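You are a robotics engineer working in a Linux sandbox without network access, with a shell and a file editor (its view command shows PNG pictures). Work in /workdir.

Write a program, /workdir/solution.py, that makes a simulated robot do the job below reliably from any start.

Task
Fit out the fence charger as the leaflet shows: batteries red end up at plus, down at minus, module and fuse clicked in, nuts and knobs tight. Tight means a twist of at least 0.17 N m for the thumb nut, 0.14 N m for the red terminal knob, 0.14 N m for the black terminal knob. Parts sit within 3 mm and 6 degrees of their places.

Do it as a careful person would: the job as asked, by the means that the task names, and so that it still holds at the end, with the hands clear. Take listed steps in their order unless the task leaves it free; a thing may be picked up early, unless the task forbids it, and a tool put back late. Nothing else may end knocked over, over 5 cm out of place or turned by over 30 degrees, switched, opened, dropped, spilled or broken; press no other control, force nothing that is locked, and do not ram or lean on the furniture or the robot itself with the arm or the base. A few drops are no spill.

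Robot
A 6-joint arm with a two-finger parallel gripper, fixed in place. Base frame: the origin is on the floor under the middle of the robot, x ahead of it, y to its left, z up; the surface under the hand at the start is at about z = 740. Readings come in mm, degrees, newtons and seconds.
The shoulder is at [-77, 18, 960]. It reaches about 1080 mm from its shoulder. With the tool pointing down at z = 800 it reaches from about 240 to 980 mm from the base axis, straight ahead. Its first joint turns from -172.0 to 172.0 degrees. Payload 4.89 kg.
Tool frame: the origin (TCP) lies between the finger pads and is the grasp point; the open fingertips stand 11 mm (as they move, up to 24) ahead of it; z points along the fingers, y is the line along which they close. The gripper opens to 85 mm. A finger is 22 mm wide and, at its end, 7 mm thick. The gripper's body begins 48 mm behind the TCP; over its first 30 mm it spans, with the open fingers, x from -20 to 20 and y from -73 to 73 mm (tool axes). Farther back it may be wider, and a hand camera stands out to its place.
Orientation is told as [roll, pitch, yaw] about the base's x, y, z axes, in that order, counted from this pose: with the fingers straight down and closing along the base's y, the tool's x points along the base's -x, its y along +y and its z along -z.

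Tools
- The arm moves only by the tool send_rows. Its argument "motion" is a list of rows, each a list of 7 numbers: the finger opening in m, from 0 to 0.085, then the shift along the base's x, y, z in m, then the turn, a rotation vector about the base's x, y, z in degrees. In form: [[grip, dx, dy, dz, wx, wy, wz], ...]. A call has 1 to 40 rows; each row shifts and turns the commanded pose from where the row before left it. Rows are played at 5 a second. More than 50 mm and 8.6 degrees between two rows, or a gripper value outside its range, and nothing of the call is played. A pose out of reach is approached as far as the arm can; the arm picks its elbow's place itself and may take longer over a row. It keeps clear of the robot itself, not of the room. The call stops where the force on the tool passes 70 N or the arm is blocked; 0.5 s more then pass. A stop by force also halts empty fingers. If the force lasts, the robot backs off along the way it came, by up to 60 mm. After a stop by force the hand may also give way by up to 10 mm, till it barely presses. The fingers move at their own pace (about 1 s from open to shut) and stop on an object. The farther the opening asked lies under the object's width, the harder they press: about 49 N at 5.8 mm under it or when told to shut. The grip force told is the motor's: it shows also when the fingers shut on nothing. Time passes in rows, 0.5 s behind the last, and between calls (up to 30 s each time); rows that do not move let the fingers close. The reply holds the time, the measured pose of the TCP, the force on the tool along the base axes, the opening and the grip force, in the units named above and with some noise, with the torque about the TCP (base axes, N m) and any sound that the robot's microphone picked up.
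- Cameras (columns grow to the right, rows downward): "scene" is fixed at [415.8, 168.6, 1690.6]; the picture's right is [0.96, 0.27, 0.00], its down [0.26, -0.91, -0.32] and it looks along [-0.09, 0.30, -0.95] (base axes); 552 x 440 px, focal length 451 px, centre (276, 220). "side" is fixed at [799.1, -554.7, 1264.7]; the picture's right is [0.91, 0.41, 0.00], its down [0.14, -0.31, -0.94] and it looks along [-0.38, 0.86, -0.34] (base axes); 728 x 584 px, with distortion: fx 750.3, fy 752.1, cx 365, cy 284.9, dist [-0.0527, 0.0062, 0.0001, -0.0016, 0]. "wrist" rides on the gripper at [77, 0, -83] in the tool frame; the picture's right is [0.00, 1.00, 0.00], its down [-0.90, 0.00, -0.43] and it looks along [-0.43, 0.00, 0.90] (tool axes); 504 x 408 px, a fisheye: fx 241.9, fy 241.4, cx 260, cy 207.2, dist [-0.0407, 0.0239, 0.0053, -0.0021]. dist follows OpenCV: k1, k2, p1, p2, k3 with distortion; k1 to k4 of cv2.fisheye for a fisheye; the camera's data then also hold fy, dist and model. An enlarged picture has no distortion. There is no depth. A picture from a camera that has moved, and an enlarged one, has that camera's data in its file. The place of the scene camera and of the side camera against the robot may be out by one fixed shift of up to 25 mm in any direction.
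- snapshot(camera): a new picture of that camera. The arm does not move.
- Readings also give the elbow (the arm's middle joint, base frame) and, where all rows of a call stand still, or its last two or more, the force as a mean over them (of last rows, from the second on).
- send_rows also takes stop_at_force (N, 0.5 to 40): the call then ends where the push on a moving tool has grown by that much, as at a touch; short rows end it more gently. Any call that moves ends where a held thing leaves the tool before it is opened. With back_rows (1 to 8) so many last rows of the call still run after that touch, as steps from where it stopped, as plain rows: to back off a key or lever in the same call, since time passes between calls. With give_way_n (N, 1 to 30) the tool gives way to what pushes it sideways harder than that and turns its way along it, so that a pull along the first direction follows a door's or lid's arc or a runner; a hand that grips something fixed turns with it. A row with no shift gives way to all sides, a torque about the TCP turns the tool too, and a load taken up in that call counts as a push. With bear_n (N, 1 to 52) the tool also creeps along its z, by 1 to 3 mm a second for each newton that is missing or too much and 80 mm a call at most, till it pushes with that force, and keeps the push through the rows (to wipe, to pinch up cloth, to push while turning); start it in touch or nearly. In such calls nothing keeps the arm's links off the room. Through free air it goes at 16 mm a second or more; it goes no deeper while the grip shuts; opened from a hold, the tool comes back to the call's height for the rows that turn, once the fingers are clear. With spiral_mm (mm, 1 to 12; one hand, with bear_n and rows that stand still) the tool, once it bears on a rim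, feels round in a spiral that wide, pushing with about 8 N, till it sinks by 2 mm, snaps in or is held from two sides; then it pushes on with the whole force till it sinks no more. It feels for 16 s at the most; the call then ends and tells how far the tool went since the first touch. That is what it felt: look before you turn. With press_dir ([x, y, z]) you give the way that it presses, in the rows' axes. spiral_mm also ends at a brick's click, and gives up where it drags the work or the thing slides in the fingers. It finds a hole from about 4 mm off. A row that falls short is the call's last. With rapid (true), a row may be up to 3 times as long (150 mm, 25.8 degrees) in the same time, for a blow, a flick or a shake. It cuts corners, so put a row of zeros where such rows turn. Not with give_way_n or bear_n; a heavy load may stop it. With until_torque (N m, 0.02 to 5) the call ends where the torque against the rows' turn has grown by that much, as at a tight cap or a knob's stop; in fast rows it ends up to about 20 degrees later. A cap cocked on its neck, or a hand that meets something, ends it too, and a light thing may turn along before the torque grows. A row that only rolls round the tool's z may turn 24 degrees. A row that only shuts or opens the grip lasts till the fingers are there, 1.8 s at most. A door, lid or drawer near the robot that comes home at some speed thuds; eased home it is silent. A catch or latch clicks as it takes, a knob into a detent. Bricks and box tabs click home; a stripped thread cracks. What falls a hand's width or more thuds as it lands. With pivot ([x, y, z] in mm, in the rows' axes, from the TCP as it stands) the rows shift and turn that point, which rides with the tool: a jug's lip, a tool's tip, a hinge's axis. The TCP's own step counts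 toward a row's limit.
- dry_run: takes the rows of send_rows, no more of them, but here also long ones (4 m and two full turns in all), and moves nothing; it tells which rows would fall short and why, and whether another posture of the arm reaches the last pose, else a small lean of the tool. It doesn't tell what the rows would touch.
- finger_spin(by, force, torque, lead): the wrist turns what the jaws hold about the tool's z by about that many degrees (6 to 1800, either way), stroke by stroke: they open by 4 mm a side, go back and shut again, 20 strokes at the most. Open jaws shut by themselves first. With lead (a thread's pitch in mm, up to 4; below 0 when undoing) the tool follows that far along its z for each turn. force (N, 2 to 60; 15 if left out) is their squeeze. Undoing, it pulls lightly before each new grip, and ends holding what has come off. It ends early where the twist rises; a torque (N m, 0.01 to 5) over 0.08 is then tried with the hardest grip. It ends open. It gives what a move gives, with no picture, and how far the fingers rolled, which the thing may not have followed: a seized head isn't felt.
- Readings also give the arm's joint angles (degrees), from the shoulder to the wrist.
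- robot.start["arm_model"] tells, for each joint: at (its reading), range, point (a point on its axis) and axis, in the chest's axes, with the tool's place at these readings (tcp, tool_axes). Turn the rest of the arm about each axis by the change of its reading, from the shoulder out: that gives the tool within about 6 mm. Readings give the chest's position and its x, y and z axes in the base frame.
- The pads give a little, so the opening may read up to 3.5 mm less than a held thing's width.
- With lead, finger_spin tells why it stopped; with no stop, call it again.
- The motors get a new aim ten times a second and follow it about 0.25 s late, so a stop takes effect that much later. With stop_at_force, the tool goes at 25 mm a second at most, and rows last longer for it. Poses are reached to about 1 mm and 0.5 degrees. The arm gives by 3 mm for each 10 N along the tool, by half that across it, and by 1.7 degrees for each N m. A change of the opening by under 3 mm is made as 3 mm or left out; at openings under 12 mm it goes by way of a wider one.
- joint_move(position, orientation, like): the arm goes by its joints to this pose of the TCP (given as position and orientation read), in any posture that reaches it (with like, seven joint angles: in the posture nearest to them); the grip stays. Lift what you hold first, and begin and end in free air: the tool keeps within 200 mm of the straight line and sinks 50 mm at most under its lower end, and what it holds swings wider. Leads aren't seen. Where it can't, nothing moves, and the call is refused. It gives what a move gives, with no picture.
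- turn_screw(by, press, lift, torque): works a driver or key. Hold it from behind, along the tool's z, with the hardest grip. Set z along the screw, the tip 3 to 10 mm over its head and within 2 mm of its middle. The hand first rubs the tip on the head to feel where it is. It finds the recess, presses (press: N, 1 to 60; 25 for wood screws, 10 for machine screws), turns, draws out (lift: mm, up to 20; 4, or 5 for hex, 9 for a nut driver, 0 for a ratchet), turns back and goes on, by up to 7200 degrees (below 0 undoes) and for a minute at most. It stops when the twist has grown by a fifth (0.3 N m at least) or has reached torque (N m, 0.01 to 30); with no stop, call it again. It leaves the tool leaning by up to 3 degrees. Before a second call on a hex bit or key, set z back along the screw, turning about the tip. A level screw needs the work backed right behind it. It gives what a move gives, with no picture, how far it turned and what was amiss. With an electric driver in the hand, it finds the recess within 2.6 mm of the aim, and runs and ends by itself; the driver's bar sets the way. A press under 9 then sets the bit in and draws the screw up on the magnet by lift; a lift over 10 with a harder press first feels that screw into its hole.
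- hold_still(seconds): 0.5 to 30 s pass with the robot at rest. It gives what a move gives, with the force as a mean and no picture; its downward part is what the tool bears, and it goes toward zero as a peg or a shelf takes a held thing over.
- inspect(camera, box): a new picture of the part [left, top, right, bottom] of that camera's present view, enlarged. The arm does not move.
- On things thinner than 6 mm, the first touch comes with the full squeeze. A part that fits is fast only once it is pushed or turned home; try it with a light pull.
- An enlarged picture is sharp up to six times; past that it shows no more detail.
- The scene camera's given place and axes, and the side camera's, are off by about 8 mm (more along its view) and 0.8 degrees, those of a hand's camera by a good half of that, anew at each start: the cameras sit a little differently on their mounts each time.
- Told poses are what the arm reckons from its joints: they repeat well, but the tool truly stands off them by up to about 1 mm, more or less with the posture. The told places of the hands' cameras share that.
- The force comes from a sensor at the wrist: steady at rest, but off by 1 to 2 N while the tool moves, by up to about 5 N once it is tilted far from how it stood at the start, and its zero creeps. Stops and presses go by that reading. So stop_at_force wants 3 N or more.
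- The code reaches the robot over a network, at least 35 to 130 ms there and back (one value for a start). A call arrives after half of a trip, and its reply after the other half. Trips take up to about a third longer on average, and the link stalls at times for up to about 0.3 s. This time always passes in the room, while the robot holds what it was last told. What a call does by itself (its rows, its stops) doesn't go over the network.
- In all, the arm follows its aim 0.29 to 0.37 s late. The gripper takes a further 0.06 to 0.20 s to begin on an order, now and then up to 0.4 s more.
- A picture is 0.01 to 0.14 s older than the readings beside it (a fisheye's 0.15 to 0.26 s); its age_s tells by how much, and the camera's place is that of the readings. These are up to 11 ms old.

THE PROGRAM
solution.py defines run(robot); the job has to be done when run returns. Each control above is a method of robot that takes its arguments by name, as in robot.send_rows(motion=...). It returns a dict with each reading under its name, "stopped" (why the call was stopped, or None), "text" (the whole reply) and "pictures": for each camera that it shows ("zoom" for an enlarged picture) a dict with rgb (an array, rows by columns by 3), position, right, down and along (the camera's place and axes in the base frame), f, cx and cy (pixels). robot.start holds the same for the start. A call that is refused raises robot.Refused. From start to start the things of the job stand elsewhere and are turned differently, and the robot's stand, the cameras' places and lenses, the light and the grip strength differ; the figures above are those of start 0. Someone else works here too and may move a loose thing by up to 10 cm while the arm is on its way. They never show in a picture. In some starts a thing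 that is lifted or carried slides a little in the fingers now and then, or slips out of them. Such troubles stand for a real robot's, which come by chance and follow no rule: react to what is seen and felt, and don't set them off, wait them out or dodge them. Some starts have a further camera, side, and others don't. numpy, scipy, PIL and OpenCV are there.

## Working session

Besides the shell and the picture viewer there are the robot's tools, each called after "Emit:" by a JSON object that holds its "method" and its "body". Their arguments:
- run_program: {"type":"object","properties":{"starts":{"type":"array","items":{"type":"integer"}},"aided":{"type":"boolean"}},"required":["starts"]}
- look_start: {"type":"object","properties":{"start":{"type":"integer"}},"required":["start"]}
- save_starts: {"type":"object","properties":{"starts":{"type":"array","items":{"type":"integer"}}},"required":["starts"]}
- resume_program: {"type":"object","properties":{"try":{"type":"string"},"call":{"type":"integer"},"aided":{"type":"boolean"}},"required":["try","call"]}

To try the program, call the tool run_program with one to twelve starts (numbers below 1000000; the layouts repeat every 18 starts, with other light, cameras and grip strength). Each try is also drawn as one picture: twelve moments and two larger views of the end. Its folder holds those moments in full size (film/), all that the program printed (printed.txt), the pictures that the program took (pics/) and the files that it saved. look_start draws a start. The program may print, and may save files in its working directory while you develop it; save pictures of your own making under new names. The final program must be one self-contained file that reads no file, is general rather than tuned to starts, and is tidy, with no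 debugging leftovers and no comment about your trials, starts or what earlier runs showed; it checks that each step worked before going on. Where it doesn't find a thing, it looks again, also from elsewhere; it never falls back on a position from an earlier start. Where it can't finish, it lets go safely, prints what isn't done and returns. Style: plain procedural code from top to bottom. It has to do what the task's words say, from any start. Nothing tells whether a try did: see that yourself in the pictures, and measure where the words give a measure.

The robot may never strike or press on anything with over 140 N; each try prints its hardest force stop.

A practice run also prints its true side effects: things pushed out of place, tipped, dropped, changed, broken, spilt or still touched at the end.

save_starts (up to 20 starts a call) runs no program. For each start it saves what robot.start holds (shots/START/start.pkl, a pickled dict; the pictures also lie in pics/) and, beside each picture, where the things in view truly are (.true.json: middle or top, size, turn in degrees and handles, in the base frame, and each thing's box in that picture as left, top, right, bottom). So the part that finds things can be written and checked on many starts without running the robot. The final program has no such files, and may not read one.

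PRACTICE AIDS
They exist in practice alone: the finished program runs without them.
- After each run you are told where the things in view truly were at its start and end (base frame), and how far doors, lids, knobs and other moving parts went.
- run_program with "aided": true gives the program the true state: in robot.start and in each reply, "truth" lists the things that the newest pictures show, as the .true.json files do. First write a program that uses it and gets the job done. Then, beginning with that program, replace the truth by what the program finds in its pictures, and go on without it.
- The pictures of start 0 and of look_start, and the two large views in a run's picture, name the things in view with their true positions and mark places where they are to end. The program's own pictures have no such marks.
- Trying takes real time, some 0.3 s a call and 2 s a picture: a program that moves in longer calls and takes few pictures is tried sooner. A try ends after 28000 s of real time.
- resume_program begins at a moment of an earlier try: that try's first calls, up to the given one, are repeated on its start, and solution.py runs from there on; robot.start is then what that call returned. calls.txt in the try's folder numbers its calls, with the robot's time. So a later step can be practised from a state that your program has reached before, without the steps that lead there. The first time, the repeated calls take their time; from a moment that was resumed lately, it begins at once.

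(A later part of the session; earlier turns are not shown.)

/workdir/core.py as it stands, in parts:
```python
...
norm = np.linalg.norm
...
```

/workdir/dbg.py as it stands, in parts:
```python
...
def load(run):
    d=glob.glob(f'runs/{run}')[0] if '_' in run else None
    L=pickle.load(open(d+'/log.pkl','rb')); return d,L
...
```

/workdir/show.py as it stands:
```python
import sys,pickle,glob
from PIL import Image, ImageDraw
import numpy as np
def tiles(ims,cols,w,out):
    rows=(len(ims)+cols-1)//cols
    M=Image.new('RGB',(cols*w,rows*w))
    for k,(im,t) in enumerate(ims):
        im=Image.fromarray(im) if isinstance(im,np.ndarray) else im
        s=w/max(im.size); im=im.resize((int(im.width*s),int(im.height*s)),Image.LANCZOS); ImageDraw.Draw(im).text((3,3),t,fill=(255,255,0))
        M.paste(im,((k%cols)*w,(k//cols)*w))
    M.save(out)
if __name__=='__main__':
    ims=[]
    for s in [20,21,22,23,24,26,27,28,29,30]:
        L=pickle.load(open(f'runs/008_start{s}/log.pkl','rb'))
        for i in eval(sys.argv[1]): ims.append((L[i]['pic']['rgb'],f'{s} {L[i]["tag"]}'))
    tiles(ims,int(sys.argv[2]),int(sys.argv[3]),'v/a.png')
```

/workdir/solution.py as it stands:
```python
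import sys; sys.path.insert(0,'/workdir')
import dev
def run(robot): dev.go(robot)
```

```bash
cd /workdir; sed -n 421,760p p2.py
```

```text
def refind_case():
    """Looks at the case from above and finds it anew if it has been moved."""
    for swing in (0, 50, -50):
        view = look_at(W['case'][:3, 3], 380, swing, half=130)
        if view is None:
            continue
        if not track_case(view):
            poses = [W['case'] @ turn(yaw * Z) for yaw in range(-45, 46, 3)]
            pose, score = best_match('case', poses, view, 130, over_case(), 6.)
            print('  case moved', twist_between(W['case'], pose).round(2), round(score, 2))  # dbg
            if score < .5:
                continue
            W['case'] = pose
            track_case(view)
        return view
    raise RuntimeError('the case is not to be seen')


def place_of(thing):
    return middle_of(thing['kind'], thing['pose'])


def take_in(view):
    """Brings the list of loose things, and that of the bare spots on the table, up to date from a view."""
    found, shown = things_in(view)
    plain = cv2.erode(np.uint8(shown), np.ones((31, 31), np.uint8), borderValue=0)

    def in_plain_sight(thing):
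        return sample(plain, project(view, place_of(thing))[None, None])[0, 0] > 0

    things = [dict(thing, view=view) for thing in found]
    for old in W['things']:
        same = [new for new in things if new['kind'] == old['kind'] and norm(place_of(new) - place_of(old)) < 25]
        if same and in_plain_sight(old):
            continue
        things = [new for new in things if not any(new is other for other in same)]
        pose, score = best_match(old['kind'], [old['pose']], view, 4, planes_at([('case', W['case'])]))
        if score > LEAST_SCORE.get(old['kind'], .55) + (-.08 if in_plain_sight(old) else .1):
            things.append(dict(old, pose=pose, score=score, view=view))
        elif not in_plain_sight(old):
            things.append(old)
    W['things'] = []
    for thing in sorted(things, key=lambda t: (list(PATCHES).index(t['kind']), -t['score'])):
        place = place_of(thing)
        if thing['kind'] == 'holder':
            spare = any(t['kind'] == 'holder' for t in W['things']) or any(norm(place - spot) < 90 for spot in W['tray'])
        else:
            spare = any((planes @ np.r_[place, 1]).max() < 4 for t in W['things']
                        for planes in planes_at([(t['kind'], t['pose'])]))
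        if not spare and norm(place - W['case'][:3, 3]) < 700:
            W['things'].append(thing)
    for thing in W['things']:
        if thing['kind'] == 'battery' and not W['fitted'] and all(norm(place_of(thing) - spot) > 40 for spot in W['tray']):
            W['tray'].append(place_of(thing))
            cell = shift(apply(thing['pose'], 30 * Z) * [1, 1, 0]) @ turn(heading(thing['pose'][:3, 0]) * Z)
            W['felt'].append(bound(raised(cell, W['table']), block(76, 96, 0, 6)))
    spots = apply(W['bench'], level_grid(-200 * Y, 320, 40).reshape(-1, 3))
    pixels = project(view, spots[:, None] + level_grid(np.zeros(3), 60, 10).reshape(-1, 3))
    bare = (sample(colour_map(view, 'wood'), pixels) > .5).mean(1) > .97
    for number in np.flatnonzero(in_frame(view, pixels).all(1)):
        W['bare'][number] = spots[number] if bare[number] else None


def along_bench(thing):
    return apply(inv(W['bench']), place_of(thing))[0]


SURVEY = [(300, -60), (0, -90), (-300, -30), (150, 110), (-150, -280), (200, -300), (480, -200), (480, 100),
          (-450, -220), (-450, 130), (-150, 130)]


def survey(places, swing=0.):
    for x, y in places:
        view = look_at(apply(W['bench'], [x, y, 0]), 460, swing)
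        if view:
            take_in(view)
    spread = [along_bench(t) for t in W['things'] if t['kind'] in ('battery', 'cover') and t['score'] > .7]
    W['ends'] = [min([W['ends'][0]] + spread), max([W['ends'][1]] + spread)]


def survey_case(kind):
    """Looks for a part that has come to lie on the case or on its cover."""
    view = refind_case()
    tops = [(W['case'], block(300, 124, 0, 10), fitted_parts())]
    for name, pose in fitted_parts():
        if name == 'cover':
            tops.append((raised(pose, 26.5), block(172, 92, 0, 10), [p for p in fitted_parts() if p[0] != 'cover']))
    for pose, top, parts in tops:
        allowed = covered(view, [apply(pose, top)]) & ~covered(view, view['hand'] + corners_at(parts))
        for pixel in patches(view, kind, allowed):
            rest, score = identify(kind, view, pixel, pose[2, 3], planes_at(parts))
            if score > LEAST_SCORE.get(kind, .55) + .1:
                W['things'].append(dict(kind=kind, pose=rest, score=score, view=view))


def confirmed(kind, swing):
    """The handiest known part of this kind that a closer look still shows, or None."""
    def merit(thing):
        outside = not W['ends'][0] - 60 < along_bench(thing) < W['ends'][1] + 60
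        troubles = sum(norm(place_of(thing) - other[:3, 3]) < 35 for other in W['troubles'])
        return thing['score'] - .3 * outside - .15 * troubles - norm(place_of(thing) - W['shoulder']) / 2e3

    for _ in range(6):
        guess = max((t for t in W['things'] if t['kind'] == kind), key=merit, default=None)
        if guess is None:
            break
        view = look_at(place_of(guess), 290, swing)
        if view:
            take_in(view)
        seen = [t for t in W['things'] if t['kind'] == kind and view and t['view'] is view]
        thing = min(seen, key=lambda t: norm(place_of(t) - place_of(guess)), default=None)
        if thing and norm(place_of(thing) - place_of(guess)) < 60:
            W['ends'] = [min(W['ends'][0], along_bench(thing)), max(W['ends'][1], along_bench(thing))]
            return thing
        W['things'] = [t for t in W['things'] if t is not guess]
    return None


def find(kind):
    """A loose part of this kind. If none is known, the table and the case are searched, from two sides."""
    thing = confirmed(kind, 0)
    for swing, place in itertools.product((0, 55), SURVEY[:3] + ['case'] + SURVEY[3:]):
        if thing:
            break
        if place == 'case':
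            survey_case(kind)
        else:
            survey([place], swing)
        thing = confirmed(kind, swing)
    if thing is None:
        raise LookupError(f'no loose {kind} is to be seen')
    return thing


def height_on(kind, seat, view):
    """How far over its seat a part stands in a view; None if it is not there."""
    if view is None:
        return None
    others = planes_at([('case', W['case'])] + [(k, W['case'] @ other) for k, other in W['fitted'] if other is not seat])
    poses = [raised(W['case'] @ seat, height) for height in np.arange(0, ENTRY[kind] + 3, 2.)]
    pose, score = best_match(kind, poses, view, 0, others, freedoms=FREE[:3] * [[.03], [.03], [1]])
    height = pose[2, 3] - poses[0][2, 3]
    print('  seen', kind, 'height', round(height, 1), 'score', round(score, 2))  # dbg
    return height if score > .4 else None


# ------------------------------------------------------------------ choosing grips

def open_seats(kind):
    if kind == 'battery':
        seats = [shift([*bore, -BORE_DEPTH]) if plus else shift([*bore, BATTERY_LENGTH - BORE_DEPTH]) @ UPTURNED
                 for bore, plus in zip(BORES, W['plus'])]
    else:
        seats = SEATS[kind]
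    return [seat for seat in seats if not any(k == kind and norm(s[:2, 3] - seat[:2, 3]) < 1 for k, s in W['fitted'])]


def turns_of(kind):
    """The turns about its own axis after which a part is the same."""
    return [turn(angle * Z) for angle in range(0, 360, 15 if kind in ROUND else 180)]


def grips_on(kind, pose, bounds):
    """The ways in which the hand can take a part in this pose, easiest first."""
    (thin, wide), heights = GRIPS[kind]
    axis = pose[:3, 2]
    standing = abs(axis[2]) > .7
    leans = [45 if kind == 'battery' else 25] if standing else [35, 45, 55] + [70] * (kind == 'fuse')
    leans = [0] + leans + [-lean for lean in leans]
    if standing and kind in ROUND:
        closings = [(pose[:3, :3] @ towards(angle), thin, leans) for angle in range(0, 180, 15)]
    else:
        closings = [(pose[:3, 1], thin, leans), (pose[:3, 0], wide, leans), (axis, length_of(kind), (0,))]
    grips, floor = [], np.vstack(corners_at([(kind, pose)]))[:, 2].min()
    for (closing, width, leans), sign in itertools.product(closings, (1, -1)):
        for lean in leans if width and abs(closing[2]) < .2 else ():
            z = turn(lean * closing)[:3, :3] @ -Z
            height = width / 2 if closing is axis else heights[int(z @ axis > -.5) + int(z @ axis > .5)]
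            tool = oriented(pose[:3, 3] + height * axis - GRIP_AHEAD * z, np.cross(sign * closing, z), z)
            lowest = apply(tool, finger_pieces(round(width))[0])[:, 2].min() - floor
            tool = raised(tool, max(0., 1.5 - lowest))
            cost = awkwardness(tool) + 2 * (closing is axis) + 3 * (abs(lean) == 25)
            options = [dict(tool=raised(tool, lift), opening=width + spare, cost=cost + lift / 3 + (16 - spare) / 8)
                       for spare in (16, 11, 8) for lift in ((0, 9) if kind == 'module' and not standing else (0,))]
            grip = cheapest(options, lambda option: tightness(option['tool'], width, option['opening'], bounds))
            if grip:
                grips.append(dict(grip, width=width, hold=inv(pose) @ grip['tool'], kind=kind, origin=pose))
    return sorted(grips, key=lambda grip: grip['cost'])


def placing_for(grip, bounds):
    """The best open seat for a gripped part, with how far short of it the hand has to let go."""
    kind, options = grip['kind'], []
    for seat, own_turn in itertools.product(open_seats(kind), turns_of(kind)):
        tool = W['case'] @ seat @ own_turn @ grip['hold']
        cost = awkwardness(tool)
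        if kind == 'battery':  # far bores first, so that no battery stands in the way of the next
            cost += (900 - norm(apply(W['case'], seat[:3, 3] * [1, 1, 0]) - W['shoulder'])) / 40
        for short in SHORT_OF_SEAT[kind]:
            options.append(dict(seat=seat @ own_turn, short=short, tool=raised(tool, short), cost=cost + short / (1 if kind in PLUGS else 6)))
    return cheapest(options, lambda option: tightness(option['tool'], grip['width'], grip['width'] + 6, bounds))


def grip_for_seat(grips, bounds):
    """The best of the easiest few grips that take a part straight to a seat, or None."""
    placings = ((grip, placing_for(grip, bounds)) for grip in grips)
    plans = itertools.islice(((grip['cost'] + way['cost'], grip) for grip, way in placings if way), 3)
    return min(plans, key=lambda plan: plan[0], default=(0, None))[1]


def rests_for(kind, bounds):
    """Poses in which a part may be set down to be taken anew, handiest first."""
    if kind == 'fuse':
        yield from W['case'] @ FUSE_ON_COVER
    spots = [spot for spot in W['bare'].values() if spot is not None
             and np.sort(distances(spot[None] + 10 * Z, bounds)[:, 0])[1] > 65]
    spots.sort(key=lambda spot: norm(spot - W['bench'][:3, 3]) + 2 * abs(norm((spot - W['shoulder'])[:2]) - 560))
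    for (orientation, height, period), spot in itertools.product(SET_DOWN[kind], spots[:24:3]):
        for yaw in (0, 180, 30, -30, 150, -150, 60, -60, 120, -120) if period else (0,):
            rest = turn((heading(W['shoulder'] - spot) + 90 + yaw) * Z) @ orientation
            yield shift(spot + height * Z - middle_of(kind, rest) * [1, 1, 0]) @ rest


def ways_to_set_down(kind, grips, bounds):
    """For each resting pose that can be reached, the best grip and the pose that it gives the part."""
    for pose in rests_for(kind, bounds):
        options = [dict(grip=grip, pose=pose @ own_turn, tool=pose @ own_turn @ grip['hold'])
                   for grip in grips for own_turn in turns_of(kind)]
        options = [dict(option, cost=option['grip']['cost'] + awkwardness(option['tool']))
                   for option in options if abs(option['tool'][2, 1]) < .1]
        best = cheapest(options, lambda o: tightness(o['tool'], o['grip']['width'], o['grip']['width'] + 9, bounds))
        if best:
            yield best['grip'], best['pose']


def plan_for(thing):
    """A grip that takes a part straight to a seat, or else a grip and a better place from which to take it."""
    kind, bounds = thing['kind'], obstacles(but=thing)
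    grips = grips_on(kind, thing['pose'], bounds)
    direct = grip_for_seat(grips, bounds)
    if direct and (direct['cost'] < grips[0]['cost'] + 4 or kind not in PLUGS):
        return direct, None
    plans = [(direct, None)] if direct else []
    for grip, rest in ways_to_set_down(kind, grips, bounds):
        askew = (nudged(rest, by * FREE[5]) for by in (-5, 5))
        if all(grip_for_seat(grips_on(kind, pose, bounds), bounds) for pose in askew):
            return grip, rest
        plans.append((grip, rest))
    if not plans:
        W['troubles'].append(shift(place_of(thing)))
        raise RuntimeError(f'there is no room to grip the {kind}')
    return plans[0]


# ------------------------------------------------------------------ handling parts

def pick_up(thing, grip):
    kind, W['aim'] = thing['kind'], grip['tool']
    travel(raised(grip['tool'], HOVER), grip['opening'])
    view = hand_view(np.vstack(corners_at([(kind, thing['pose'])])), 55)
    others = planes_at([('case', W['case'])] + [(t['kind'], t['pose']) for t in W['things'] if t is not thing])
    pose, score = best_match(kind, [thing['pose']], view, 6, others)
    print('  close look', twist_between(thing['pose'], pose).round(1), round(score, 2))  # dbg
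    if score < LEAST_SCORE.get(kind, .55) - .1:
        raise RuntimeError(f'the {kind} is no longer where it was')
    if kind == 'battery':
        pose = refine(kind, pose, [view, thing['view']], FREE[[0, 1, 2, 5]], 3., others)[0]
    thing['pose'], tool = pose, pose @ grip['hold']
    moved = norm(tool[:3, 3] - grip['tool'][:3, 3]) > 2
    if moved and tightness(tool, grip['width'], grip['opening'], obstacles(but=thing)) == np.inf:
        raise RuntimeError(f'the {kind} has to be taken another way')
    settle(raised(tool, 36))
    touched = lower(32, 5., 4.)
    if not touched:
        settle(raised(tool, 4))
        touched = lower(4, 4., 1.)
    if touched and height_over(tool) > 2.5:
        raise RuntimeError(f'something is in the way of the fingers at the {kind}')
    if touched:
        move(raised(W['tool'], 1.5), pause=1)
    hold = inv(pose) @ W['tool']
    jaws(grip['width'] - 9, pause=2)
    print('  gripped', kind, 'gap', W['gap'], 'force', W['force'].round(1), 'touched', touched)  # dbg
    if abs(W['gap'] - grip['width'] + .5) > 3.5:
        jaws(grip['opening'])
        raise RuntimeError(f'the fingers did not get hold of the {kind}')
    W['things'] = [t for t in W['things'] if t is not thing]
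    W['held'] = dict(grip, hold=hold, origin=pose)
    send([3 * FREE[2]] * 3 + [12 * FREE[2]] * 4)


def measure_hold():
    """Measures how the held part sits between the fingers."""
    held = W['held']
    kind, expected = held['kind'], W['tool'] @ inv(held['hold'])
    x, y, z = W['tool'][:3, :3].T
    pinch, none = apply(W['tool'], GRIP_AHEAD * Z), np.zeros(3)
    view = hand_view(np.vstack(corners_at([(kind, expected)])))
    freedoms = np.array([np.r_[.15 * x, none], np.r_[.15 * z, none], np.r_[.05 * y, none],
                         np.r_[.2 * np.radians(np.cross(y, expected[:3, 3] - pinch)), .2 * y], np.r_[none, .05 * z]])
    pose, support = refine(kind, expected, [view], freedoms, 2.5)
    if support < .8:
        poses = [shift(pinch) @ turn(angle * y) @ shift(-pinch) @ expected for angle in range(-40, 41, 5)]
        other = best_match(kind, poses, view, 10, plane=W['tool'] @ ON_SIDE, freedoms=freedoms)[0]
        other, other_support = refine(kind, other, [view], freedoms, 1.5)
        if other_support > support + .1:
            pose, support = other, other_support
    print('  hold', (inv(W['tool']) @ pose)[:3, 3].round(1) - inv(held['hold'])[:3, 3].round(1), (W['tool'][:3, :3].T @ twist_between(expected, pose)[3:]).round(1), round(support, 2))  # dbg
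    if support > .4:
        held['hold'] = inv(pose) @ W['tool']


def let_go(spare):
    width, W['held'] = W['held']['width'], None
    jaws(width + spare, pause=1)


def set_down(pose):
    """Sets the held part down in this pose."""
    kind = W['held']['kind']
    travel(raised(pose @ W['held']['hold'], HOVER))
    measure_hold()
    settle(raised(pose @ W['held']['hold'], 14))
    zero = W['force']
    lower(17)
    ease(zero)
    let_go(9)
    withdraw()
    W['things'].append(dict(kind=kind, pose=pose, score=1.2, view=None))


def line_up():
    """Carries the held part over an open seat and measures both there; gives the placing."""
    kind, case_checked = W['held']['kind'], False
    for _ in range(5):
        placing = placing_for(W['held'], obstacles())
        if placing is None:
            raise RuntimeError(f'the {kind} cannot reach its seat in this grip')
        W['aim'], seated = placing['tool'], W['case'] @ placing['seat']
```

```bash
cd /workdir; sed -n 761,1040p p2.py; cat dev.py ed.py res.py dbg.py
```

```text
        above = raised(seated @ W['held']['hold'], ENTRY[kind] + 45)
        aside = -125 * W['bench'][:3, 1] * (kind == 'cover')  # the cover would hide the case
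        travel(shift(aside) @ above)
        around = level_grid(np.r_[seated[:2, 3], W['case'][2, 3]], 70, 140).reshape(-1, 3)
        if not track_case(hand_view(around)) and not case_checked:
            refind_case()
            case_checked = True
            continue
        if aside.any():
            travel(above)
        before = W['held']['hold']
        measure_hold()
        change = twist_between(before, W['held']['hold'])
        if norm(change[:3]) < 5 and norm(change[3:]) < 6:
            return placing
    raise RuntimeError(f'the {kind} does not sit still in the fingers')


def push(force, zero, most_depth):
    """Pushes down step by step to a click, a force or a depth; gives how far it went on after it first bore."""
    start, bearing = W['tool'], None
    for _ in range(18):
        pressure = W['force'][2] - zero[2]
        if bearing is None and pressure > 3:
            bearing = W['tool']
        if 'snap' in W['heard'] or pressure > force or -height_over(start) > most_depth:
            break
        send([-1.1 * FREE[2]] * 2 + [STILL] * 2)
        print('    push', round(-height_over(start), 1), (W['force'] - zero).round(1), W['heard'])  # dbg
    advance = -height_over(start if bearing is None else bearing)
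    ease(zero)
    return advance


# Where a part is tried, as distance and direction from the seat's middle, and with which multiple of the usual push.
TRIALS = ([(0, 0, 1)] + [(1.5, angle, 1) for angle in (90, 270, 0, 180)] + [(0, 0, 1.8)]
          + [(2.1, angle, 1.3) for angle in range(45, 360, 90)] + [(3.2, angle, 1.3) for angle in range(0, 360, 45)])


def feel_in(placing):
    """Lowers the held part into or onto its seat. Where it lands on the rim, it is tried round about."""
    kind, entry = W['held']['kind'], ENTRY[W['held']['kind']]
    for number, (radius, angle, harder) in enumerate(TRIALS):
        goal = W['case'] @ shift(radius * towards(angle)) @ placing['seat'] @ W['held']['hold']
        settle(raised(goal, entry + 3.5))
        zero = W['force']
        lower(entry + 3.5 - placing['short'], 4.5 * (1 if kind in PLUGS else harder))
        inside = height_over(goal) < entry - 3
        if kind in PLUGS and not inside:  # a socket resists from its mouth on, but gives way
            inside = push(15 * harder, zero, 4.5) > 2.2
        print('  try', number, 'in by', round(entry - height_over(goal), 1), inside, 'force', (W['force'] - zero).round(1), 'off', twist_between(goal, W['tool'])[:2].round(1), W['heard'])  # dbg
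        if inside:
            return goal, zero
        move(raised(W['tool'], 6), pause=2)
        if number % 3 == 0:
            measure_hold()
    raise RuntimeError(f'the {kind} does not go onto its seat')


def put_in():
    """Takes the held part to a seat and lets it go there; gives the seat."""
    kind, placing = W['held']['kind'], line_up()
    W['heard'] = ''
    goal, zero = feel_in(placing)
    if kind in PLUGS:
        push(46., zero, height_over(goal) - (placing['short'] or -3))
    elif kind not in THREADED:
        for _ in range(3):
            left = height_over(goal) - placing['short']
            if left > 1.5:
                ease(zero)
                lower(left, 8.)
                print('  again', round(height_over(goal) - placing['short'], 1), (W['force'] - zero).round(1))  # dbg
    ease(zero)
    let_go(8 if kind in THREADED else 6)
    if kind not in THREADED:
        withdraw()
    return placing['seat']


# ------------------------------------------------------------------ making parts fast

def press_home(kind, seat, height):
    """Presses on a part's top with the fingertips; gives how far over its seat it then is."""
    seated = W['case'] @ seat
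    top = np.vstack(corners_at([(kind, seated)]))[:, 2].max()
    zero = press_point(np.r_[seated[:2, 3], top + height], height + 4)
    push(50. if kind in PLUGS else 25., zero, height + 4)
    left = W['tool'][2, 3] - tip_of(0) - top
    withdraw()
    print('  pressed', kind, round(left, 1), W['heard'])  # dbg
    return left


def roll(angle, step=24., **options):
    count = int(np.ceil(abs(angle) / step))
    return send([np.r_[0, 0, 0, angle / count * W['tool'][:3, 2]]] * count + [STILL], **options)


def tighten(kind, first, last):
    """Turns on in small steps with the hardest grip; gives the greatest twist reached."""
    width, wanted = GRIPS[kind][0][0], LEAST_TWIST[kind] + .11
    if spin_of(W['tool']) > last - 70:
        roll(max(first, last - 90) - spin_of(W['tool']))
    rest = np.mean([note(W['robot'].hold_still(seconds=.5))['wrist_torque'][2] for _ in range(2)])
    jaws(width - 9, pause=1)
    twists = [0.]
    while max(twists) < wanted and max(twists[-6:]) + (len(twists) < 7) > .06 and spin_of(W['tool']) < last - 3:
        roll(5. if twists[-1] < .15 else 2.5)
        twists.append(W['twist'] - rest)
        print('    tighten', round(spin_of(W['tool']), 1), round(twists[-1], 3), W['gap'], W['heard'])  # dbg
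        if sum(twist > wanted - .05 for twist in twists) > 3:
            break
    jaws(width + 8, pause=1)
    return max(twists)


def screw_home(kind, seat):
    """Runs a nut or knob down its thread, stroke by stroke, and tightens it. False if it is not on its stud."""
    width = GRIPS[kind][0][0]
    place = (W['case'] @ seat)[:3, 3] + ((3.5 if kind == 'nut' else 6.) + tip_of(width)) * Z
    bounds = obstacles()
    free = [spin for spin in range(-160, 161, 10) if clearance(stance(place, -Z, spin), width + 9, bounds) > 2.5]
    arc = max(np.split(free, np.flatnonzero(np.diff(free) > 10) + 1), key=len)
    if len(arc) < 5:
        raise RuntimeError(f'there is no room to turn the {kind}')
    first, last = arc[0] + 4, arc[-1] - 4
    W['opening'] = width + 9.
    if W['tool'][2, 2] > -.99 or norm(W['tool'][:3, 3] - place) > 20 or not first <= spin_of(W['tool']) <= last:
        withdraw(40)
        travel(stance(place + 45 * Z, -Z, first))
    settle(stance(np.r_[place[:2], W['tool'][2, 3]], -Z, spin_of(W['tool'])))
    if lower(W['tool'][2, 3] - place[2], 5., 4.):
        raise RuntimeError(f'something is in the way of the fingers at the {kind}')
    turned = 0.  # dbg
    for _ in range(int(3600 / (last - first)) + 2):
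        if spin_of(W['tool']) > first + 5:
            roll(first - spin_of(W['tool']))
        if norm(W['tool'][:3, 3] - place) > 1.3:
            settle(stance(place, -Z, spin_of(W['tool'])))
        zero, rest, begun = W['force'], W['twist'], spin_of(W['tool'])  # dbg
        jaws(width - 5)
        if W['squeeze'] < 10 or W['gap'] < width - 3.5:
            break
        stopped = roll(last - spin_of(W['tool']), until_torque=.1)
        turned += spin_of(W['tool']) - begun  # dbg
        print('  stroke', round(turned), 'twist', round(W['twist'] - rest, 3), 'force', (W['force'] - zero).round(1), 'gap', W['gap'], (stopped or '')[:40], W['heard'])  # dbg
        jaws(width + 8)
        if 'torque' in (stopped or '') and tighten(kind, first, last) > LEAST_TWIST[kind] + .06:
            print('  screwed', kind, round(turned))  # dbg
            withdraw()
            return True
    jaws(width + 8)
    withdraw()
    return False


def make_fast(kind, seat):
    """Sees to it that a part which was let go at its seat is home. False if it is not there."""
    if kind in THREADED:
        return screw_home(kind, seat)
    if kind in PLUGS and 'snap' in W['heard']:
        return True
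    corners = np.vstack(corners_at([(kind, W['case'] @ seat)]))
    height = height_on(kind, seat, hand_view(corners, 60))
    for swing in (0, 60, -60):
        if height is None:
            height = height_on(kind, seat, look_at(corners.mean(0), 220, swing, 25, 70))
    if height is None:
        return False
    if kind in PLUGS or height > 2.5:
        height = press_home(kind, seat, ENTRY[kind] if kind in PLUGS else height)
    if height > 2.5 and 'snap' not in W['heard']:
        raise RuntimeError(f'the {kind} stands {height:.0f} mm over its seat')
    return height > -3


# ------------------------------------------------------------------ the job

ORDER = ['battery'] * 6 + ['cover', 'nut', 'nut', 'module', 'fuse', 'red knob', 'black knob']


def missing():
    kinds = list(ORDER)
    for kind, _ in W['fitted']:
        kinds.remove(kind)
    return kinds


def free_the_hand():
    """Lifts the hand clear and puts a held part back where it came from."""
    if W['tool'][2, 3] < W['table'] + 150:
        if not W['held'] and W['opening'] < W['gap'] - 2:
            jaws(W['gap'] + 8)
        withdraw()
    if W['held']:
        set_down(W['held']['origin'])


def fetch(kind):
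    """Gets a part of this kind into the hand, in a grip that takes it to a seat."""
    for _ in range(4):
        thing = find(kind)
        grip, rest = plan_for(thing)
        print(kind, 'at', place_of(thing).round(), round(thing['score'], 2), 'grip', grip['width'], grip['opening'], round(grip['cost'], 1), 'lean', round(np.degrees(np.arccos(min(1, -grip['tool'][2, 2])))), 'rest', rest is not None)  # dbg
        pick_up(thing, grip)
        if rest is None:
            return
        W['aim'] = rest @ grip['hold']
        set_down(rest)
    raise RuntimeError(f'the {kind} cannot be taken in a fitting grip')


def fit(kind):
    """Fits one part of this kind, starting afresh whenever something goes amiss."""
    seat = None
    for attempt in range(8):
        W['aim'] = None
        try:
            if attempt:
                free_the_hand()
                refind_case()
            if seat is None:
                fetch(kind)
                seat = put_in()
            if make_fast(kind, seat):
                W['fitted'].append((kind, seat))
                print('fitted', kind)  # dbg
                return
            seat = None
            raise RuntimeError(f'the {kind} is not on its seat')
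        except (RuntimeError, W['robot'].Refused) as trouble:
            print(f'Trying again: {trouble}.')
            W['troubles'] += [W['aim']] * (W['aim'] is not None)
    raise LookupError(f'the {kind} could not be fitted')


def review_batteries():
    """Strikes from the list any battery that is not seen in its bore the right way up."""
    doubtful = [seat for _, seat in W['fitted']]
    for swing in (0, 60, -60):
        if doubtful:
            view = look_at(apply(W['case'], SEATS['cover'][0][:3, 3]), 260, swing, 10, 100)
            doubtful = [seat for seat in doubtful if height_on('battery', seat, view) is None]
    W['fitted'] = [(kind, seat) for kind, seat in W['fitted'] if not any(seat is other for other in doubtful)]


def begin(robot):
    W.clear()
    W.update(robot=robot, mount=np.eye(4), table=740., wood=np.float32([.39, -.44, 4.5]), heard='', held=None,
             things=[], fitted=[], felt=[], troubles=[], aim=None, tray=[], bare={}, ends=[-300., 300.], lens=robot.start['pictures']['wrist'],
             shoulder=np.array(robot.start['chest position']) + robot.start['arm_model']['point'][0])
    note(robot.start)
    W['opening'] = min(85., W['gap'])
    W['camera'] = inv(W['tool']) @ view_of(W['lens'], True)['told']
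    W['case'] = W['bench'] = W['leaflet'] = shift(-1000 * Z)


def run(robot):
    begin(robot)
    try:
        find_case()
        calibrate()
        survey(SURVEY[:3])
        for _ in range(2 * len(ORDER)):
            if missing()[:1] == ['cover']:
                review_batteries()
            if missing():
                fit(missing()[0])
    except (RuntimeError, LookupError, robot.Refused) as trouble:
        print(f'Stopped: {trouble}.')
    try:
        free_the_hand()
        if W['case'][2, 3] > 0:
            look_at(W['case'][:3, 3], 380)
    except (RuntimeError, robot.Refused) as trouble:
        print(f'The hand stays where it is: {trouble}.')
    print('Not done: ' + ', '.join(missing()) if missing() else 'Done: the fence charger is fitted out.')
"""Development wrapper: logs calls and state."""
import pickle,time,copy,builtins,traceback,sys,os
import numpy as np
import core
from core import W
LOG=[]; ECHO=[]; N=[0]; T0=[time.time()]; CLOCK=[0.]
def state():
    s={k:v for k,v in W.items() if k not in('robot','lens','things')}
    s['things']=[dict(t,view=None) for t in W.get('things',[])]
    return copy.deepcopy(s)
class Proxy:
    def __init__(s,robot): s.r=robot; s.start=robot.start; s.Refused=robot.Refused
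    def __getattr__(s,name):
        f=getattr(s.r,name)
        def call(**k):
            r=f(**k); N[0]+=1; CLOCK[0]=r.get('clock',CLOCK[0])
            e=dict(n=N[0],name=name,args={a:b for a,b in k.items() if a!='motion'},rows=len(k.get('motion',[])),reply={a:b for a,b in r.items() if a not in('pictures','text')},by=[x.name for x in traceback.extract_stack()[-5:-1]])
            if name in('inspect','snapshot'): e['state']=state()
            if r.get('stopped') or r.get('heard'): e['text']=r['text']
            LOG.append(e); return r
        return call
def go(robot,resume=None):
    out=open('log.txt','w')
    def pr(*a):
        line=f'{N[0]} {CLOCK[0]:.0f}s '+' '.join(str(x) for x in a); out.write(line+'\n'); out.flush()
        if str(a[0]).startswith(('Trying','Stopped','The hand','Not done','Done')) and (ECHO.append(1) or len(ECHO)<5 or not str(a[0]).startswith('Trying')): builtins.print(line)
    core.print=pr
    np.set_printoptions(suppress=True,precision=2,linewidth=200)
    fit=core.fit
    def logged(*a):
        LOG.append(dict(n=N[0],name='fit',state=state())); pr('== fit',a); pickle.dump(LOG,open('log.pkl','wb')); return fit(*a)
    core.fit=logged
    p=Proxy(robot); LOG.append(dict(n=0,name='start',reply={'truth':robot.start.get('truth')}))
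    try:
        if resume: resume(p)
        else: core.run(p)
    except Exception:
        pr('Stopped: CRASH',traceback.format_exc()[-900:])
    finally:
        LOG.append(dict(n=N[0],name='end',state=state())); pickle.dump(LOG,open('log.pkl','wb')); core.fit=fit
        builtins.print('calls',N[0],'clock',CLOCK[0],'real',round(time.time()-T0[0]),'cpu',round(time.process_time()))
def edit(path,*pairs):
    s=open(path).read()
    for a,b in zip(pairs[::2],pairs[1::2]):
        assert s.count(a)==1,(s.count(a),a)
        s=s.replace(a,b)
    open(path,'w').write(s)
    open('/workdir/core.py','w').write(open('/workdir/p1.py').read()+open('/workdir/p2.py').read())
def between(path,a,b,new):
    s=open(path).read(); assert s.count(a)==1,(s.count(a),a); i=s.index(a); j=s.index(b,i+1)
    open(path,'w').write(s[:i]+new+s[j:]); edit(path)
import pickle,numpy as np,core
from core import *
def restore(p,run,n):
    L=pickle.load(open(f'/workdir/runs/{run}/log.pkl','rb'))
    s=[e for e in L if e['n']>=n and 'state' in e and (e['n']>n or e['name'] in('fit','end'))][0]['state']
    last=[e for e in L if e['n']<=n and e['name']=='send_rows'][-1]
    here=[e for e in L if e['n']<=n and 'state' in e][-1]['state']
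    W.clear(); W.update(here)
    W['robot']=p; W['lens']=pickle.load(open(f'/workdir/shots/{int(run.split("start")[1])%18}/start.pkl','rb'))['pictures']['wrist']
    for t in W['things']: t['view']=None
    send([STILL]*2)
    return L
import pickle,json,glob,sys,numpy as np,cv2
from PIL import Image
import core
from core import *
from show import tiles
np.set_printoptions(suppress=True,precision=2,linewidth=200)
def load(run):
    d=glob.glob(f'runs/{run}')[0] if '_' in run else None
    L=pickle.load(open(d+'/log.pkl','rb')); return d,L
def view(d,L,n):
    e=[e for e in L if e['n']==n and 'state' in e and e['name'] in('inspect','snapshot')][0]
    k=[x['n'] for x in L if x['name']=='inspect'].index(n); f=sorted(glob.glob(f'{d}/pics/*_zoom.png'),key=lambda f:int(f.split('/')[-1].split('_')[0]))[k]; j=json.load(open(f[:-4]+'.json'))
    j['rgb']=np.array(Image.open(f).convert('RGB')); W.clear(); W.update(e['state'])
    v=view_of(j,'zoom' in f); v['hand']=[apply(W['tool'],p) for p in finger_pieces(round(W['gap']))+[PALM]]; v['screens']=[planes_of(p) for p in v['hand']]
    v['truth']=e['reply'].get('truth'); v['im']=j['rgb'].copy(); v['by']=e['by']; return v
def draw(v,kind,pose,col=(0,255,255),others=()):
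    _,u,_,_,seen=outline(kind,pose,v,others)
    for q in u[seen]: cv2.circle(v['im'],tuple(np.round(q*4).astype(int)),4,col,-1,shift=2)
def after(L,n): return [e for e in L if e['n']>=n and 'state' in e and (e['n']>n or e['name'] in('fit','end'))][0]['state']
def overlay(d,L,n):
    v=view(d,L,n); s=after(L,n); held=[(W['held']['kind'],W['tool']@inv(s['held']['hold'] if s['held'] else W['held']['hold']))] if W['held'] else []
    o=planes_at(fitted_parts()+held)
    draw(v,'case',s['case'],others=o); draw(v,'leaflet',s['leaflet'],(255,0,0),planes_at([('case',s['case'])]))
    for k,p in held: draw(v,k,p,(255,255,0))
    for t in s['things']: draw(v,t['kind'],t['pose'],(255,0,255))
    return v['im'],f'{d[5:]} {n} {v["by"][-2]}'
if __name__=='__main__':
    ims=[]
    for a in sys.argv[2:]:
        r,ns=a.split(':'); d,L=load(r)
        ims+=[overlay(d,L,int(n)) for n in ns.split(',')]
    tiles(ims,min(4,len(ims)),int(sys.argv[1]),'v/a.png')
```

```bash
cd /workdir; cat > build.py <<'EOF'
import re,py_compile,sys
src=open('p1.py').read()+open('p2.py').read()
out='\n'.join(l for l in src.split('\n') if not l.rstrip().endswith('# dbg'))
open('final.py','w').write(out)
py_compile.compile('final.py',doraise=True)
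print(len(out.split('\n')),'lines; long:',[i+1 for i,l in enumerate(out.split('\n')) if len(l)>120])
EOF
python build.py; cp solution.py stub.py; ls runs/013_start43; awk '$1>=455' runs/013_start43/log.txt | grep -v tighten | cut -c1-170 | head -90
```

```text
1546 lines; long: [894, 990, 997, 1083, 1143, 1518]
calls.txt
film
film.png
log.pkl
log.txt
pics
printed.txt
solution.py
455 854s     push 1.7 [-1.4 -3.5 25.8] 
456 856s     push 1.6 [-1.5 -4.2 29.8] 
457 858s     push 1.8 [-1.5 -4.7 33.4] 
458 859s     push 2.2 [-0.6 -4.7 36.6] 
459 860s     push 5.7 [-2.2 -1.2  3.5] snap
461 864s   pressed fuse -0.4 snap
461 864s fitted fuse
461 864s == fit ('red knob',)
463 866s red knob at [349. 527. 757.] 0.94 grip 25 41 0.0 lean 0 rest False
465 868s   close look [0.7 0.1 0.  0.  0.  1. ] 0.86
474 883s   gripped red knob gap 25.2 force [ 0.  -0.1  0.5] touched False
476 887s Trying again: the red knob slipped out of the fingers.
479 891s   case [-0.88  0.49 -0.57  0.    0.    0.29] 0.65
483 897s red knob at [428. 499. 754.] 0.9 grip 21.9 37.9 2.4 lean 0 rest True
485 901s   close look [-0.9 -0.   0.  -0.   0.  -2.6] 0.66
492 913s   gripped red knob gap 22.4 force [0.  0.1 0.4] touched False
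495 920s   hold [-0.1  0.   1.3] [ 0.  -0.2 -0.5] 0.68
504 936s red knob at [284. 551. 754.] 0.76 grip 21.9 37.9 2.4 lean 0 rest True
506 940s   close look [ 0.5 -1.9  0.  -0.  -0.   9. ] 0.64
512 951s   gripped red knob gap 22.1 force [-0.1 -0.   0.5] touched False
515 958s   hold [-2.2 -1.7  0.2] [ 0.   0.  -0.7] 0.74
522 972s red knob at [370. 521. 754.] 0.85 grip 21.9 37.9 2.5 lean 0 rest True
524 976s   close look [-0.2 -0.4  0.  -0.  -0.  -0.7] 0.72
531 988s   gripped red knob gap 22.4 force [ 0.2 -0.2  0.4] touched False
534 996s   hold [ 0.1 -0.4  1.5] [ 0.   0.1 -0.5] 0.65
543 1012s red knob at [281. 547. 757.] 0.79 grip 25 41 0.0 lean 0 rest False
545 1015s   close look [ 0.2 -0.1  0.   0.   0.   0.8] 0.68
552 1027s   gripped red knob gap 25.2 force [0.4 0.1 0. ] touched False
555 1031s   case [-0.17  0.5   0.21  0.    0.   -0.22] 0.91
556 1031s   hold [-2.3  0.8  0.4] [ 0.  -0.1 -0. ] 0.71
560 1038s   try 0 in by 0.9 False force [ 0.5 -0.1 -0.1] off [ 0.4 -0. ] 
562 1039s   hold [-0.3 -0.1 -0.1] [ 0.   0.2 -0. ] 0.72
565 1044s   try 1 in by 0.9 False force [0.4 0.4 0.8] off [0.3 0.6] 
569 1049s   try 2 in by 0.8 False force [-0.2  1.2  1.4] off [0.  0.1] 
572 1054s   try 3 in by 0.7 False force [ 0.3 -0.3  0.9] off [-0.1  0.3] 
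574 1055s   hold [16.7 -1.   0.4] [-0.   9.3  0.1] 0.8
578 1062s   try 4 in by 9.5 True force [0.2 0.1 0.7] off [0.3 0.4] 
585 1077s Trying again: something is in the way of the fingers at the red knob.
588 1084s   case [-0.11 -0.28 -0.05  0.    0.    0.33] 0.69
591 1094s Trying again: something is in the way of the fingers at the red knob.
594 1101s   case [-0.3  -0.28 -0.02  0.    0.    0.17] 0.67
597 1110s Trying again: something is in the way of the fingers at the red knob.
600 1117s   case [-0.06  0.02  0.02  0.    0.    0.1 ] 0.68
604 1128s Trying again: something is in the way of the fingers at the red knob.
607 1135s   case [-0.19 -0.05 -0.01  0.    0.    0.08] 0.66
610 1145s Trying again: something is in the way of the fingers at the red knob.
613 1152s   case [ 0.08 -0.16  0.    0.    0.    0.02] 0.69
616 1162s Trying again: something is in the way of the fingers at the red knob.
619 1169s   case [-0.22  0.09 -0.06  0.    0.    0.01] 0.7
625 1182s Trying again: something is in the way of the fingers at the red knob.
625 1182s Stopped: the red knob could not be fitted.
628 1189s Not done: red knob, black knob
```

```bash
cd /workdir; cat > t40.py <<'EOF'
from dbg import *
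d,L=load('013_start43')
for e in L:
    if e['n']>=460 and 'reply' in e:
        r=e['reply']
        if r.get('stopped') or r.get('heard'): print(e['n'],e['by'][-3:],r['position'],r['wrist_force'],(r.get('stopped') or '')[:110],r.get('heard'))
        if e['name']=='inspect':
            for t in r.get('truth') or []:
                if 'red' in t['name'] and 'knob' in t['name']: print('   ',e['n'],e['by'][-2],{k:v for k,v in t.items() if k not in('box','handles','name')})
EOF
python t40.py | cut -c1-260 | head -90
```

```text
    463 look_at {'centre': [349.0, 527.0, 751.0], 'size': [25.0, 25.0, 22.0], 'yaw': 179.0, 'tilt': 0, 'foot_top_z': [740.0, 762.0]}
    465 pick_up {'centre': [349.0, 527.0, 751.0], 'size': [25.0, 25.0, 22.0], 'yaw': 179.0, 'tilt': 0, 'foot_top_z': [740.0, 762.0]}
476 ['line_up', 'travel', 'send'] [410.3, 632.0, 879.3] [-0.1, 0.3, 0.3] stopped in row 4: the held thing left the tool; the commanded pose is now the measured one None
    479 look_at {'centre': [423.0, 496.0, 752.0], 'size': [25.0, 25.0, 22.0], 'yaw': -60.0, 'tilt': 86, 'foot_top_z': [735.0, 769.0]}
    481 look_at {'centre': [423.0, 496.0, 752.0], 'size': [25.0, 25.0, 22.0], 'yaw': -60.0, 'tilt': 86, 'foot_top_z': [735.0, 769.0]}
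    483 look_at {'centre': [423.0, 496.0, 752.0], 'size': [25.0, 25.0, 22.0], 'yaw': -60.0, 'tilt': 86, 'foot_top_z': [735.0, 769.0]}
    485 pick_up {'centre': [423.0, 496.0, 752.0], 'size': [25.0, 25.0, 22.0], 'yaw': -60.0, 'tilt': 86, 'foot_top_z': [735.0, 769.0]}
    495 measure_hold {'centre': [283.0, 548.0, 807.0], 'size': [25.0, 25.0, 22.0], 'yaw': 149.0, 'tilt': 86, 'foot_top_z': [790.0, 824.0]}
    504 look_at {'centre': [282.0, 547.0, 752.0], 'size': [25.0, 25.0, 22.0], 'yaw': 149.0, 'tilt': 86, 'foot_top_z': [735.0, 769.0]}
    506 pick_up {'centre': [282.0, 547.0, 752.0], 'size': [25.0, 25.0, 22.0], 'yaw': 149.0, 'tilt': 86, 'foot_top_z': [735.0, 769.0]}
    515 measure_hold {'centre': [366.0, 519.0, 807.0], 'size': [25.0, 25.0, 22.0], 'yaw': -34.0, 'tilt': 89, 'foot_top_z': [791.0, 824.0]}
518 ['set_down', 'lower', 'send'] [368.0, 515.6, 772.1] [0.3, 0.1, 0.6] stopped in row 13: the force on the tool changed by as much as was asked; the commanded pose now lies on the r None
    522 look_at {'centre': [367.0, 515.0, 752.0], 'size': [25.0, 25.0, 22.0], 'yaw': -40.0, 'tilt': 86, 'foot_top_z': [735.0, 769.0]}
    524 pick_up {'centre': [367.0, 515.0, 752.0], 'size': [25.0, 25.0, 22.0], 'yaw': -40.0, 'tilt': 86, 'foot_top_z': [735.0, 769.0]}
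    534 measure_hold {'centre': [283.0, 546.0, 807.0], 'size': [25.0, 25.0, 22.0], 'yaw': 149.0, 'tilt': 87, 'foot_top_z': [790.0, 824.0]}
    543 look_at {'centre': [282.0, 548.0, 752.0], 'size': [25.0, 25.0, 22.0], 'yaw': 149.0, 'tilt': 86, 'foot_top_z': [735.0, 769.0]}
    545 pick_up {'centre': [282.0, 548.0, 752.0], 'size': [25.0, 25.0, 22.0], 'yaw': 149.0, 'tilt': 86, 'foot_top_z': [735.0, 769.0]}
    555 line_up {'centre': [412.0, 638.0, 861.0], 'size': [25.0, 25.0, 22.0], 'yaw': 145.0, 'tilt': 86, 'foot_top_z': [844.0, 878.0]}
    556 measure_hold {'centre': [412.0, 638.0, 861.0], 'size': [25.0, 25.0, 22.0], 'yaw': 145.0, 'tilt': 86, 'foot_top_z': [844.0, 878.0]}
560 ['feel_in', 'lower', 'send'] [411.8, 634.1, 835.6] [0.6, 0.0, 0.6] stopped in row 7: the force on the tool changed by as much as was asked; the commanded pose now lies on the ro None
    562 measure_hold {'centre': [412.0, 637.0, 822.0], 'size': [25.0, 25.0, 22.0], 'yaw': 144.0, 'tilt': 86, 'foot_top_z': [805.0, 839.0]}
565 ['feel_in', 'lower', 'send'] [412.5, 635.5, 835.5] [0.4, 0.1, 1.1] stopped in row 6: the force on the tool changed by as much as was asked; the commanded pose now lies on the ro None
569 ['feel_in', 'lower', 'send'] [410.1, 632.9, 835.6] [0.2, 0.8, 0.7] stopped in row 7: the force on the tool changed by as much as was asked; the commanded pose now lies on the ro None
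572 ['feel_in', 'lower', 'send'] [412.1, 633.1, 835.7] [0.0, 0.2, 1.0] stopped in row 6: the force on the tool changed by as much as was asked; the commanded pose now lies on the ro None
    574 measure_hold {'centre': [412.0, 635.0, 822.0], 'size': [25.0, 25.0, 22.0], 'yaw': 144.0, 'tilt': 86, 'foot_top_z': [805.0, 839.0]}
585 ['screw_home', 'lower', 'send'] [411.9, 637.4, 831.6] [0.1, 0.1, 0.6] stopped in row 11: the force on the tool changed by as much as was asked; the commanded pose now lies on the r None
    588 look_at {'centre': [418.0, 651.0, 800.0], 'size': [25.0, 25.0, 22.0], 'yaw': 144.0, 'tilt': 86, 'foot_top_z': [783.0, 817.0]}
591 ['screw_home', 'lower', 'send'] [411.3, 637.7, 830.9] [0.0, 0.0, 0.6] stopped in row 11: the force on the tool changed by as much as was asked; the commanded pose now lies on the r None
    594 look_at {'centre': [418.0, 651.0, 800.0], 'size': [25.0, 25.0, 22.0], 'yaw': 144.0, 'tilt': 86, 'foot_top_z': [783.0, 817.0]}
597 ['screw_home', 'lower', 'send'] [411.7, 637.3, 831.6] [-0.3, 0.6, 0.6] stopped in row 11: the force on the tool changed by as much as was asked; the commanded pose now lies on the r None
    600 look_at {'centre': [418.0, 651.0, 800.0], 'size': [25.0, 25.0, 22.0], 'yaw': 144.0, 'tilt': 86, 'foot_top_z': [783.0, 817.0]}
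604 ['screw_home', 'lower', 'send'] [412.1, 637.1, 831.0] [-0.6, 0.2, 0.8] stopped in row 11: the force on the tool changed by as much as was asked; the commanded pose now lies on the r None
    607 look_at {'centre': [418.0, 651.0, 800.0], 'size': [25.0, 25.0, 22.0], 'yaw': 141.0, 'tilt': 86, 'foot_top_z': [783.0, 817.0]}
610 ['screw_home', 'lower', 'send'] [411.5, 636.8, 829.8] [0.0, 1.1, 1.0] stopped in row 12: the force on the tool changed by as much as was asked; the commanded pose now lies on the r None
    613 look_at {'centre': [419.0, 650.0, 800.0], 'size': [25.0, 25.0, 22.0], 'yaw': 141.0, 'tilt': 86, 'foot_top_z': [783.0, 817.0]}
616 ['screw_home', 'lower', 'send'] [411.9, 637.4, 829.7] [0.5, 0.2, 0.7] stopped in row 12: the force on the tool changed by as much as was asked; the commanded pose now lies on the r None
    619 look_at {'centre': [419.0, 650.0, 800.0], 'size': [25.0, 25.0, 22.0], 'yaw': 141.0, 'tilt': 86, 'foot_top_z': [783.0, 817.0]}
625 ['screw_home', 'lower', 'send'] [411.8, 636.6, 829.5] [-0.7, 0.6, 0.6] stopped in row 12: the force on the tool changed by as much as was asked; the commanded pose now lies on the r None
    628 look_at {'centre': [419.0, 650.0, 800.0], 'size': [25.0, 25.0, 22.0], 'yaw': 141.0, 'tilt': 86, 'foot_top_z': [783.0, 817.0]}
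```

```bash
cd /workdir; python dbg.py 480 013_start43:465,483,485,495,543,545,556,588; grep -n "88" runs/013_start43/printed.txt | head; cat > t41.py <<'EOF'
from dbg import *
d,L=load('013_start43')
for e in L:
    if 'reply' in e and e['reply'].get('wrist_force') and (norm(e['reply']['wrist_force'])>45 or 'pass' in (e['reply'].get('stopped') or '') or '88' in e.get('text','')[:200]): print(e['n'],e['by'],e['reply']['wrist_force'],e.get('text','')[:300])
EOF
python t41.py | cut -c1-400 | head
```

```text
1:476 887s Trying again: the red knob slipped out of the fingers.
354 ['put_in', 'feel_in', 'lower', 'send'] [0.7, 2.4, 3.1] clock: 682.8
position: [488.0, 639.0, 833.1]
orientation: [0.9, -55.1, 44.1]
wrist_force: [0.7, 2.4, 3.1]
wrist_torque: [-0.27, 0.13, -0.18]
finger_gap: 44.0
grip_force: 38.1
joint angles: [46.5, 49.2, 0.0, 103.4, 207.6, 91.1, 1.4]
elbow: [275.9, 238.0, 1238.1]
joints allow a turn about the tool's z
```

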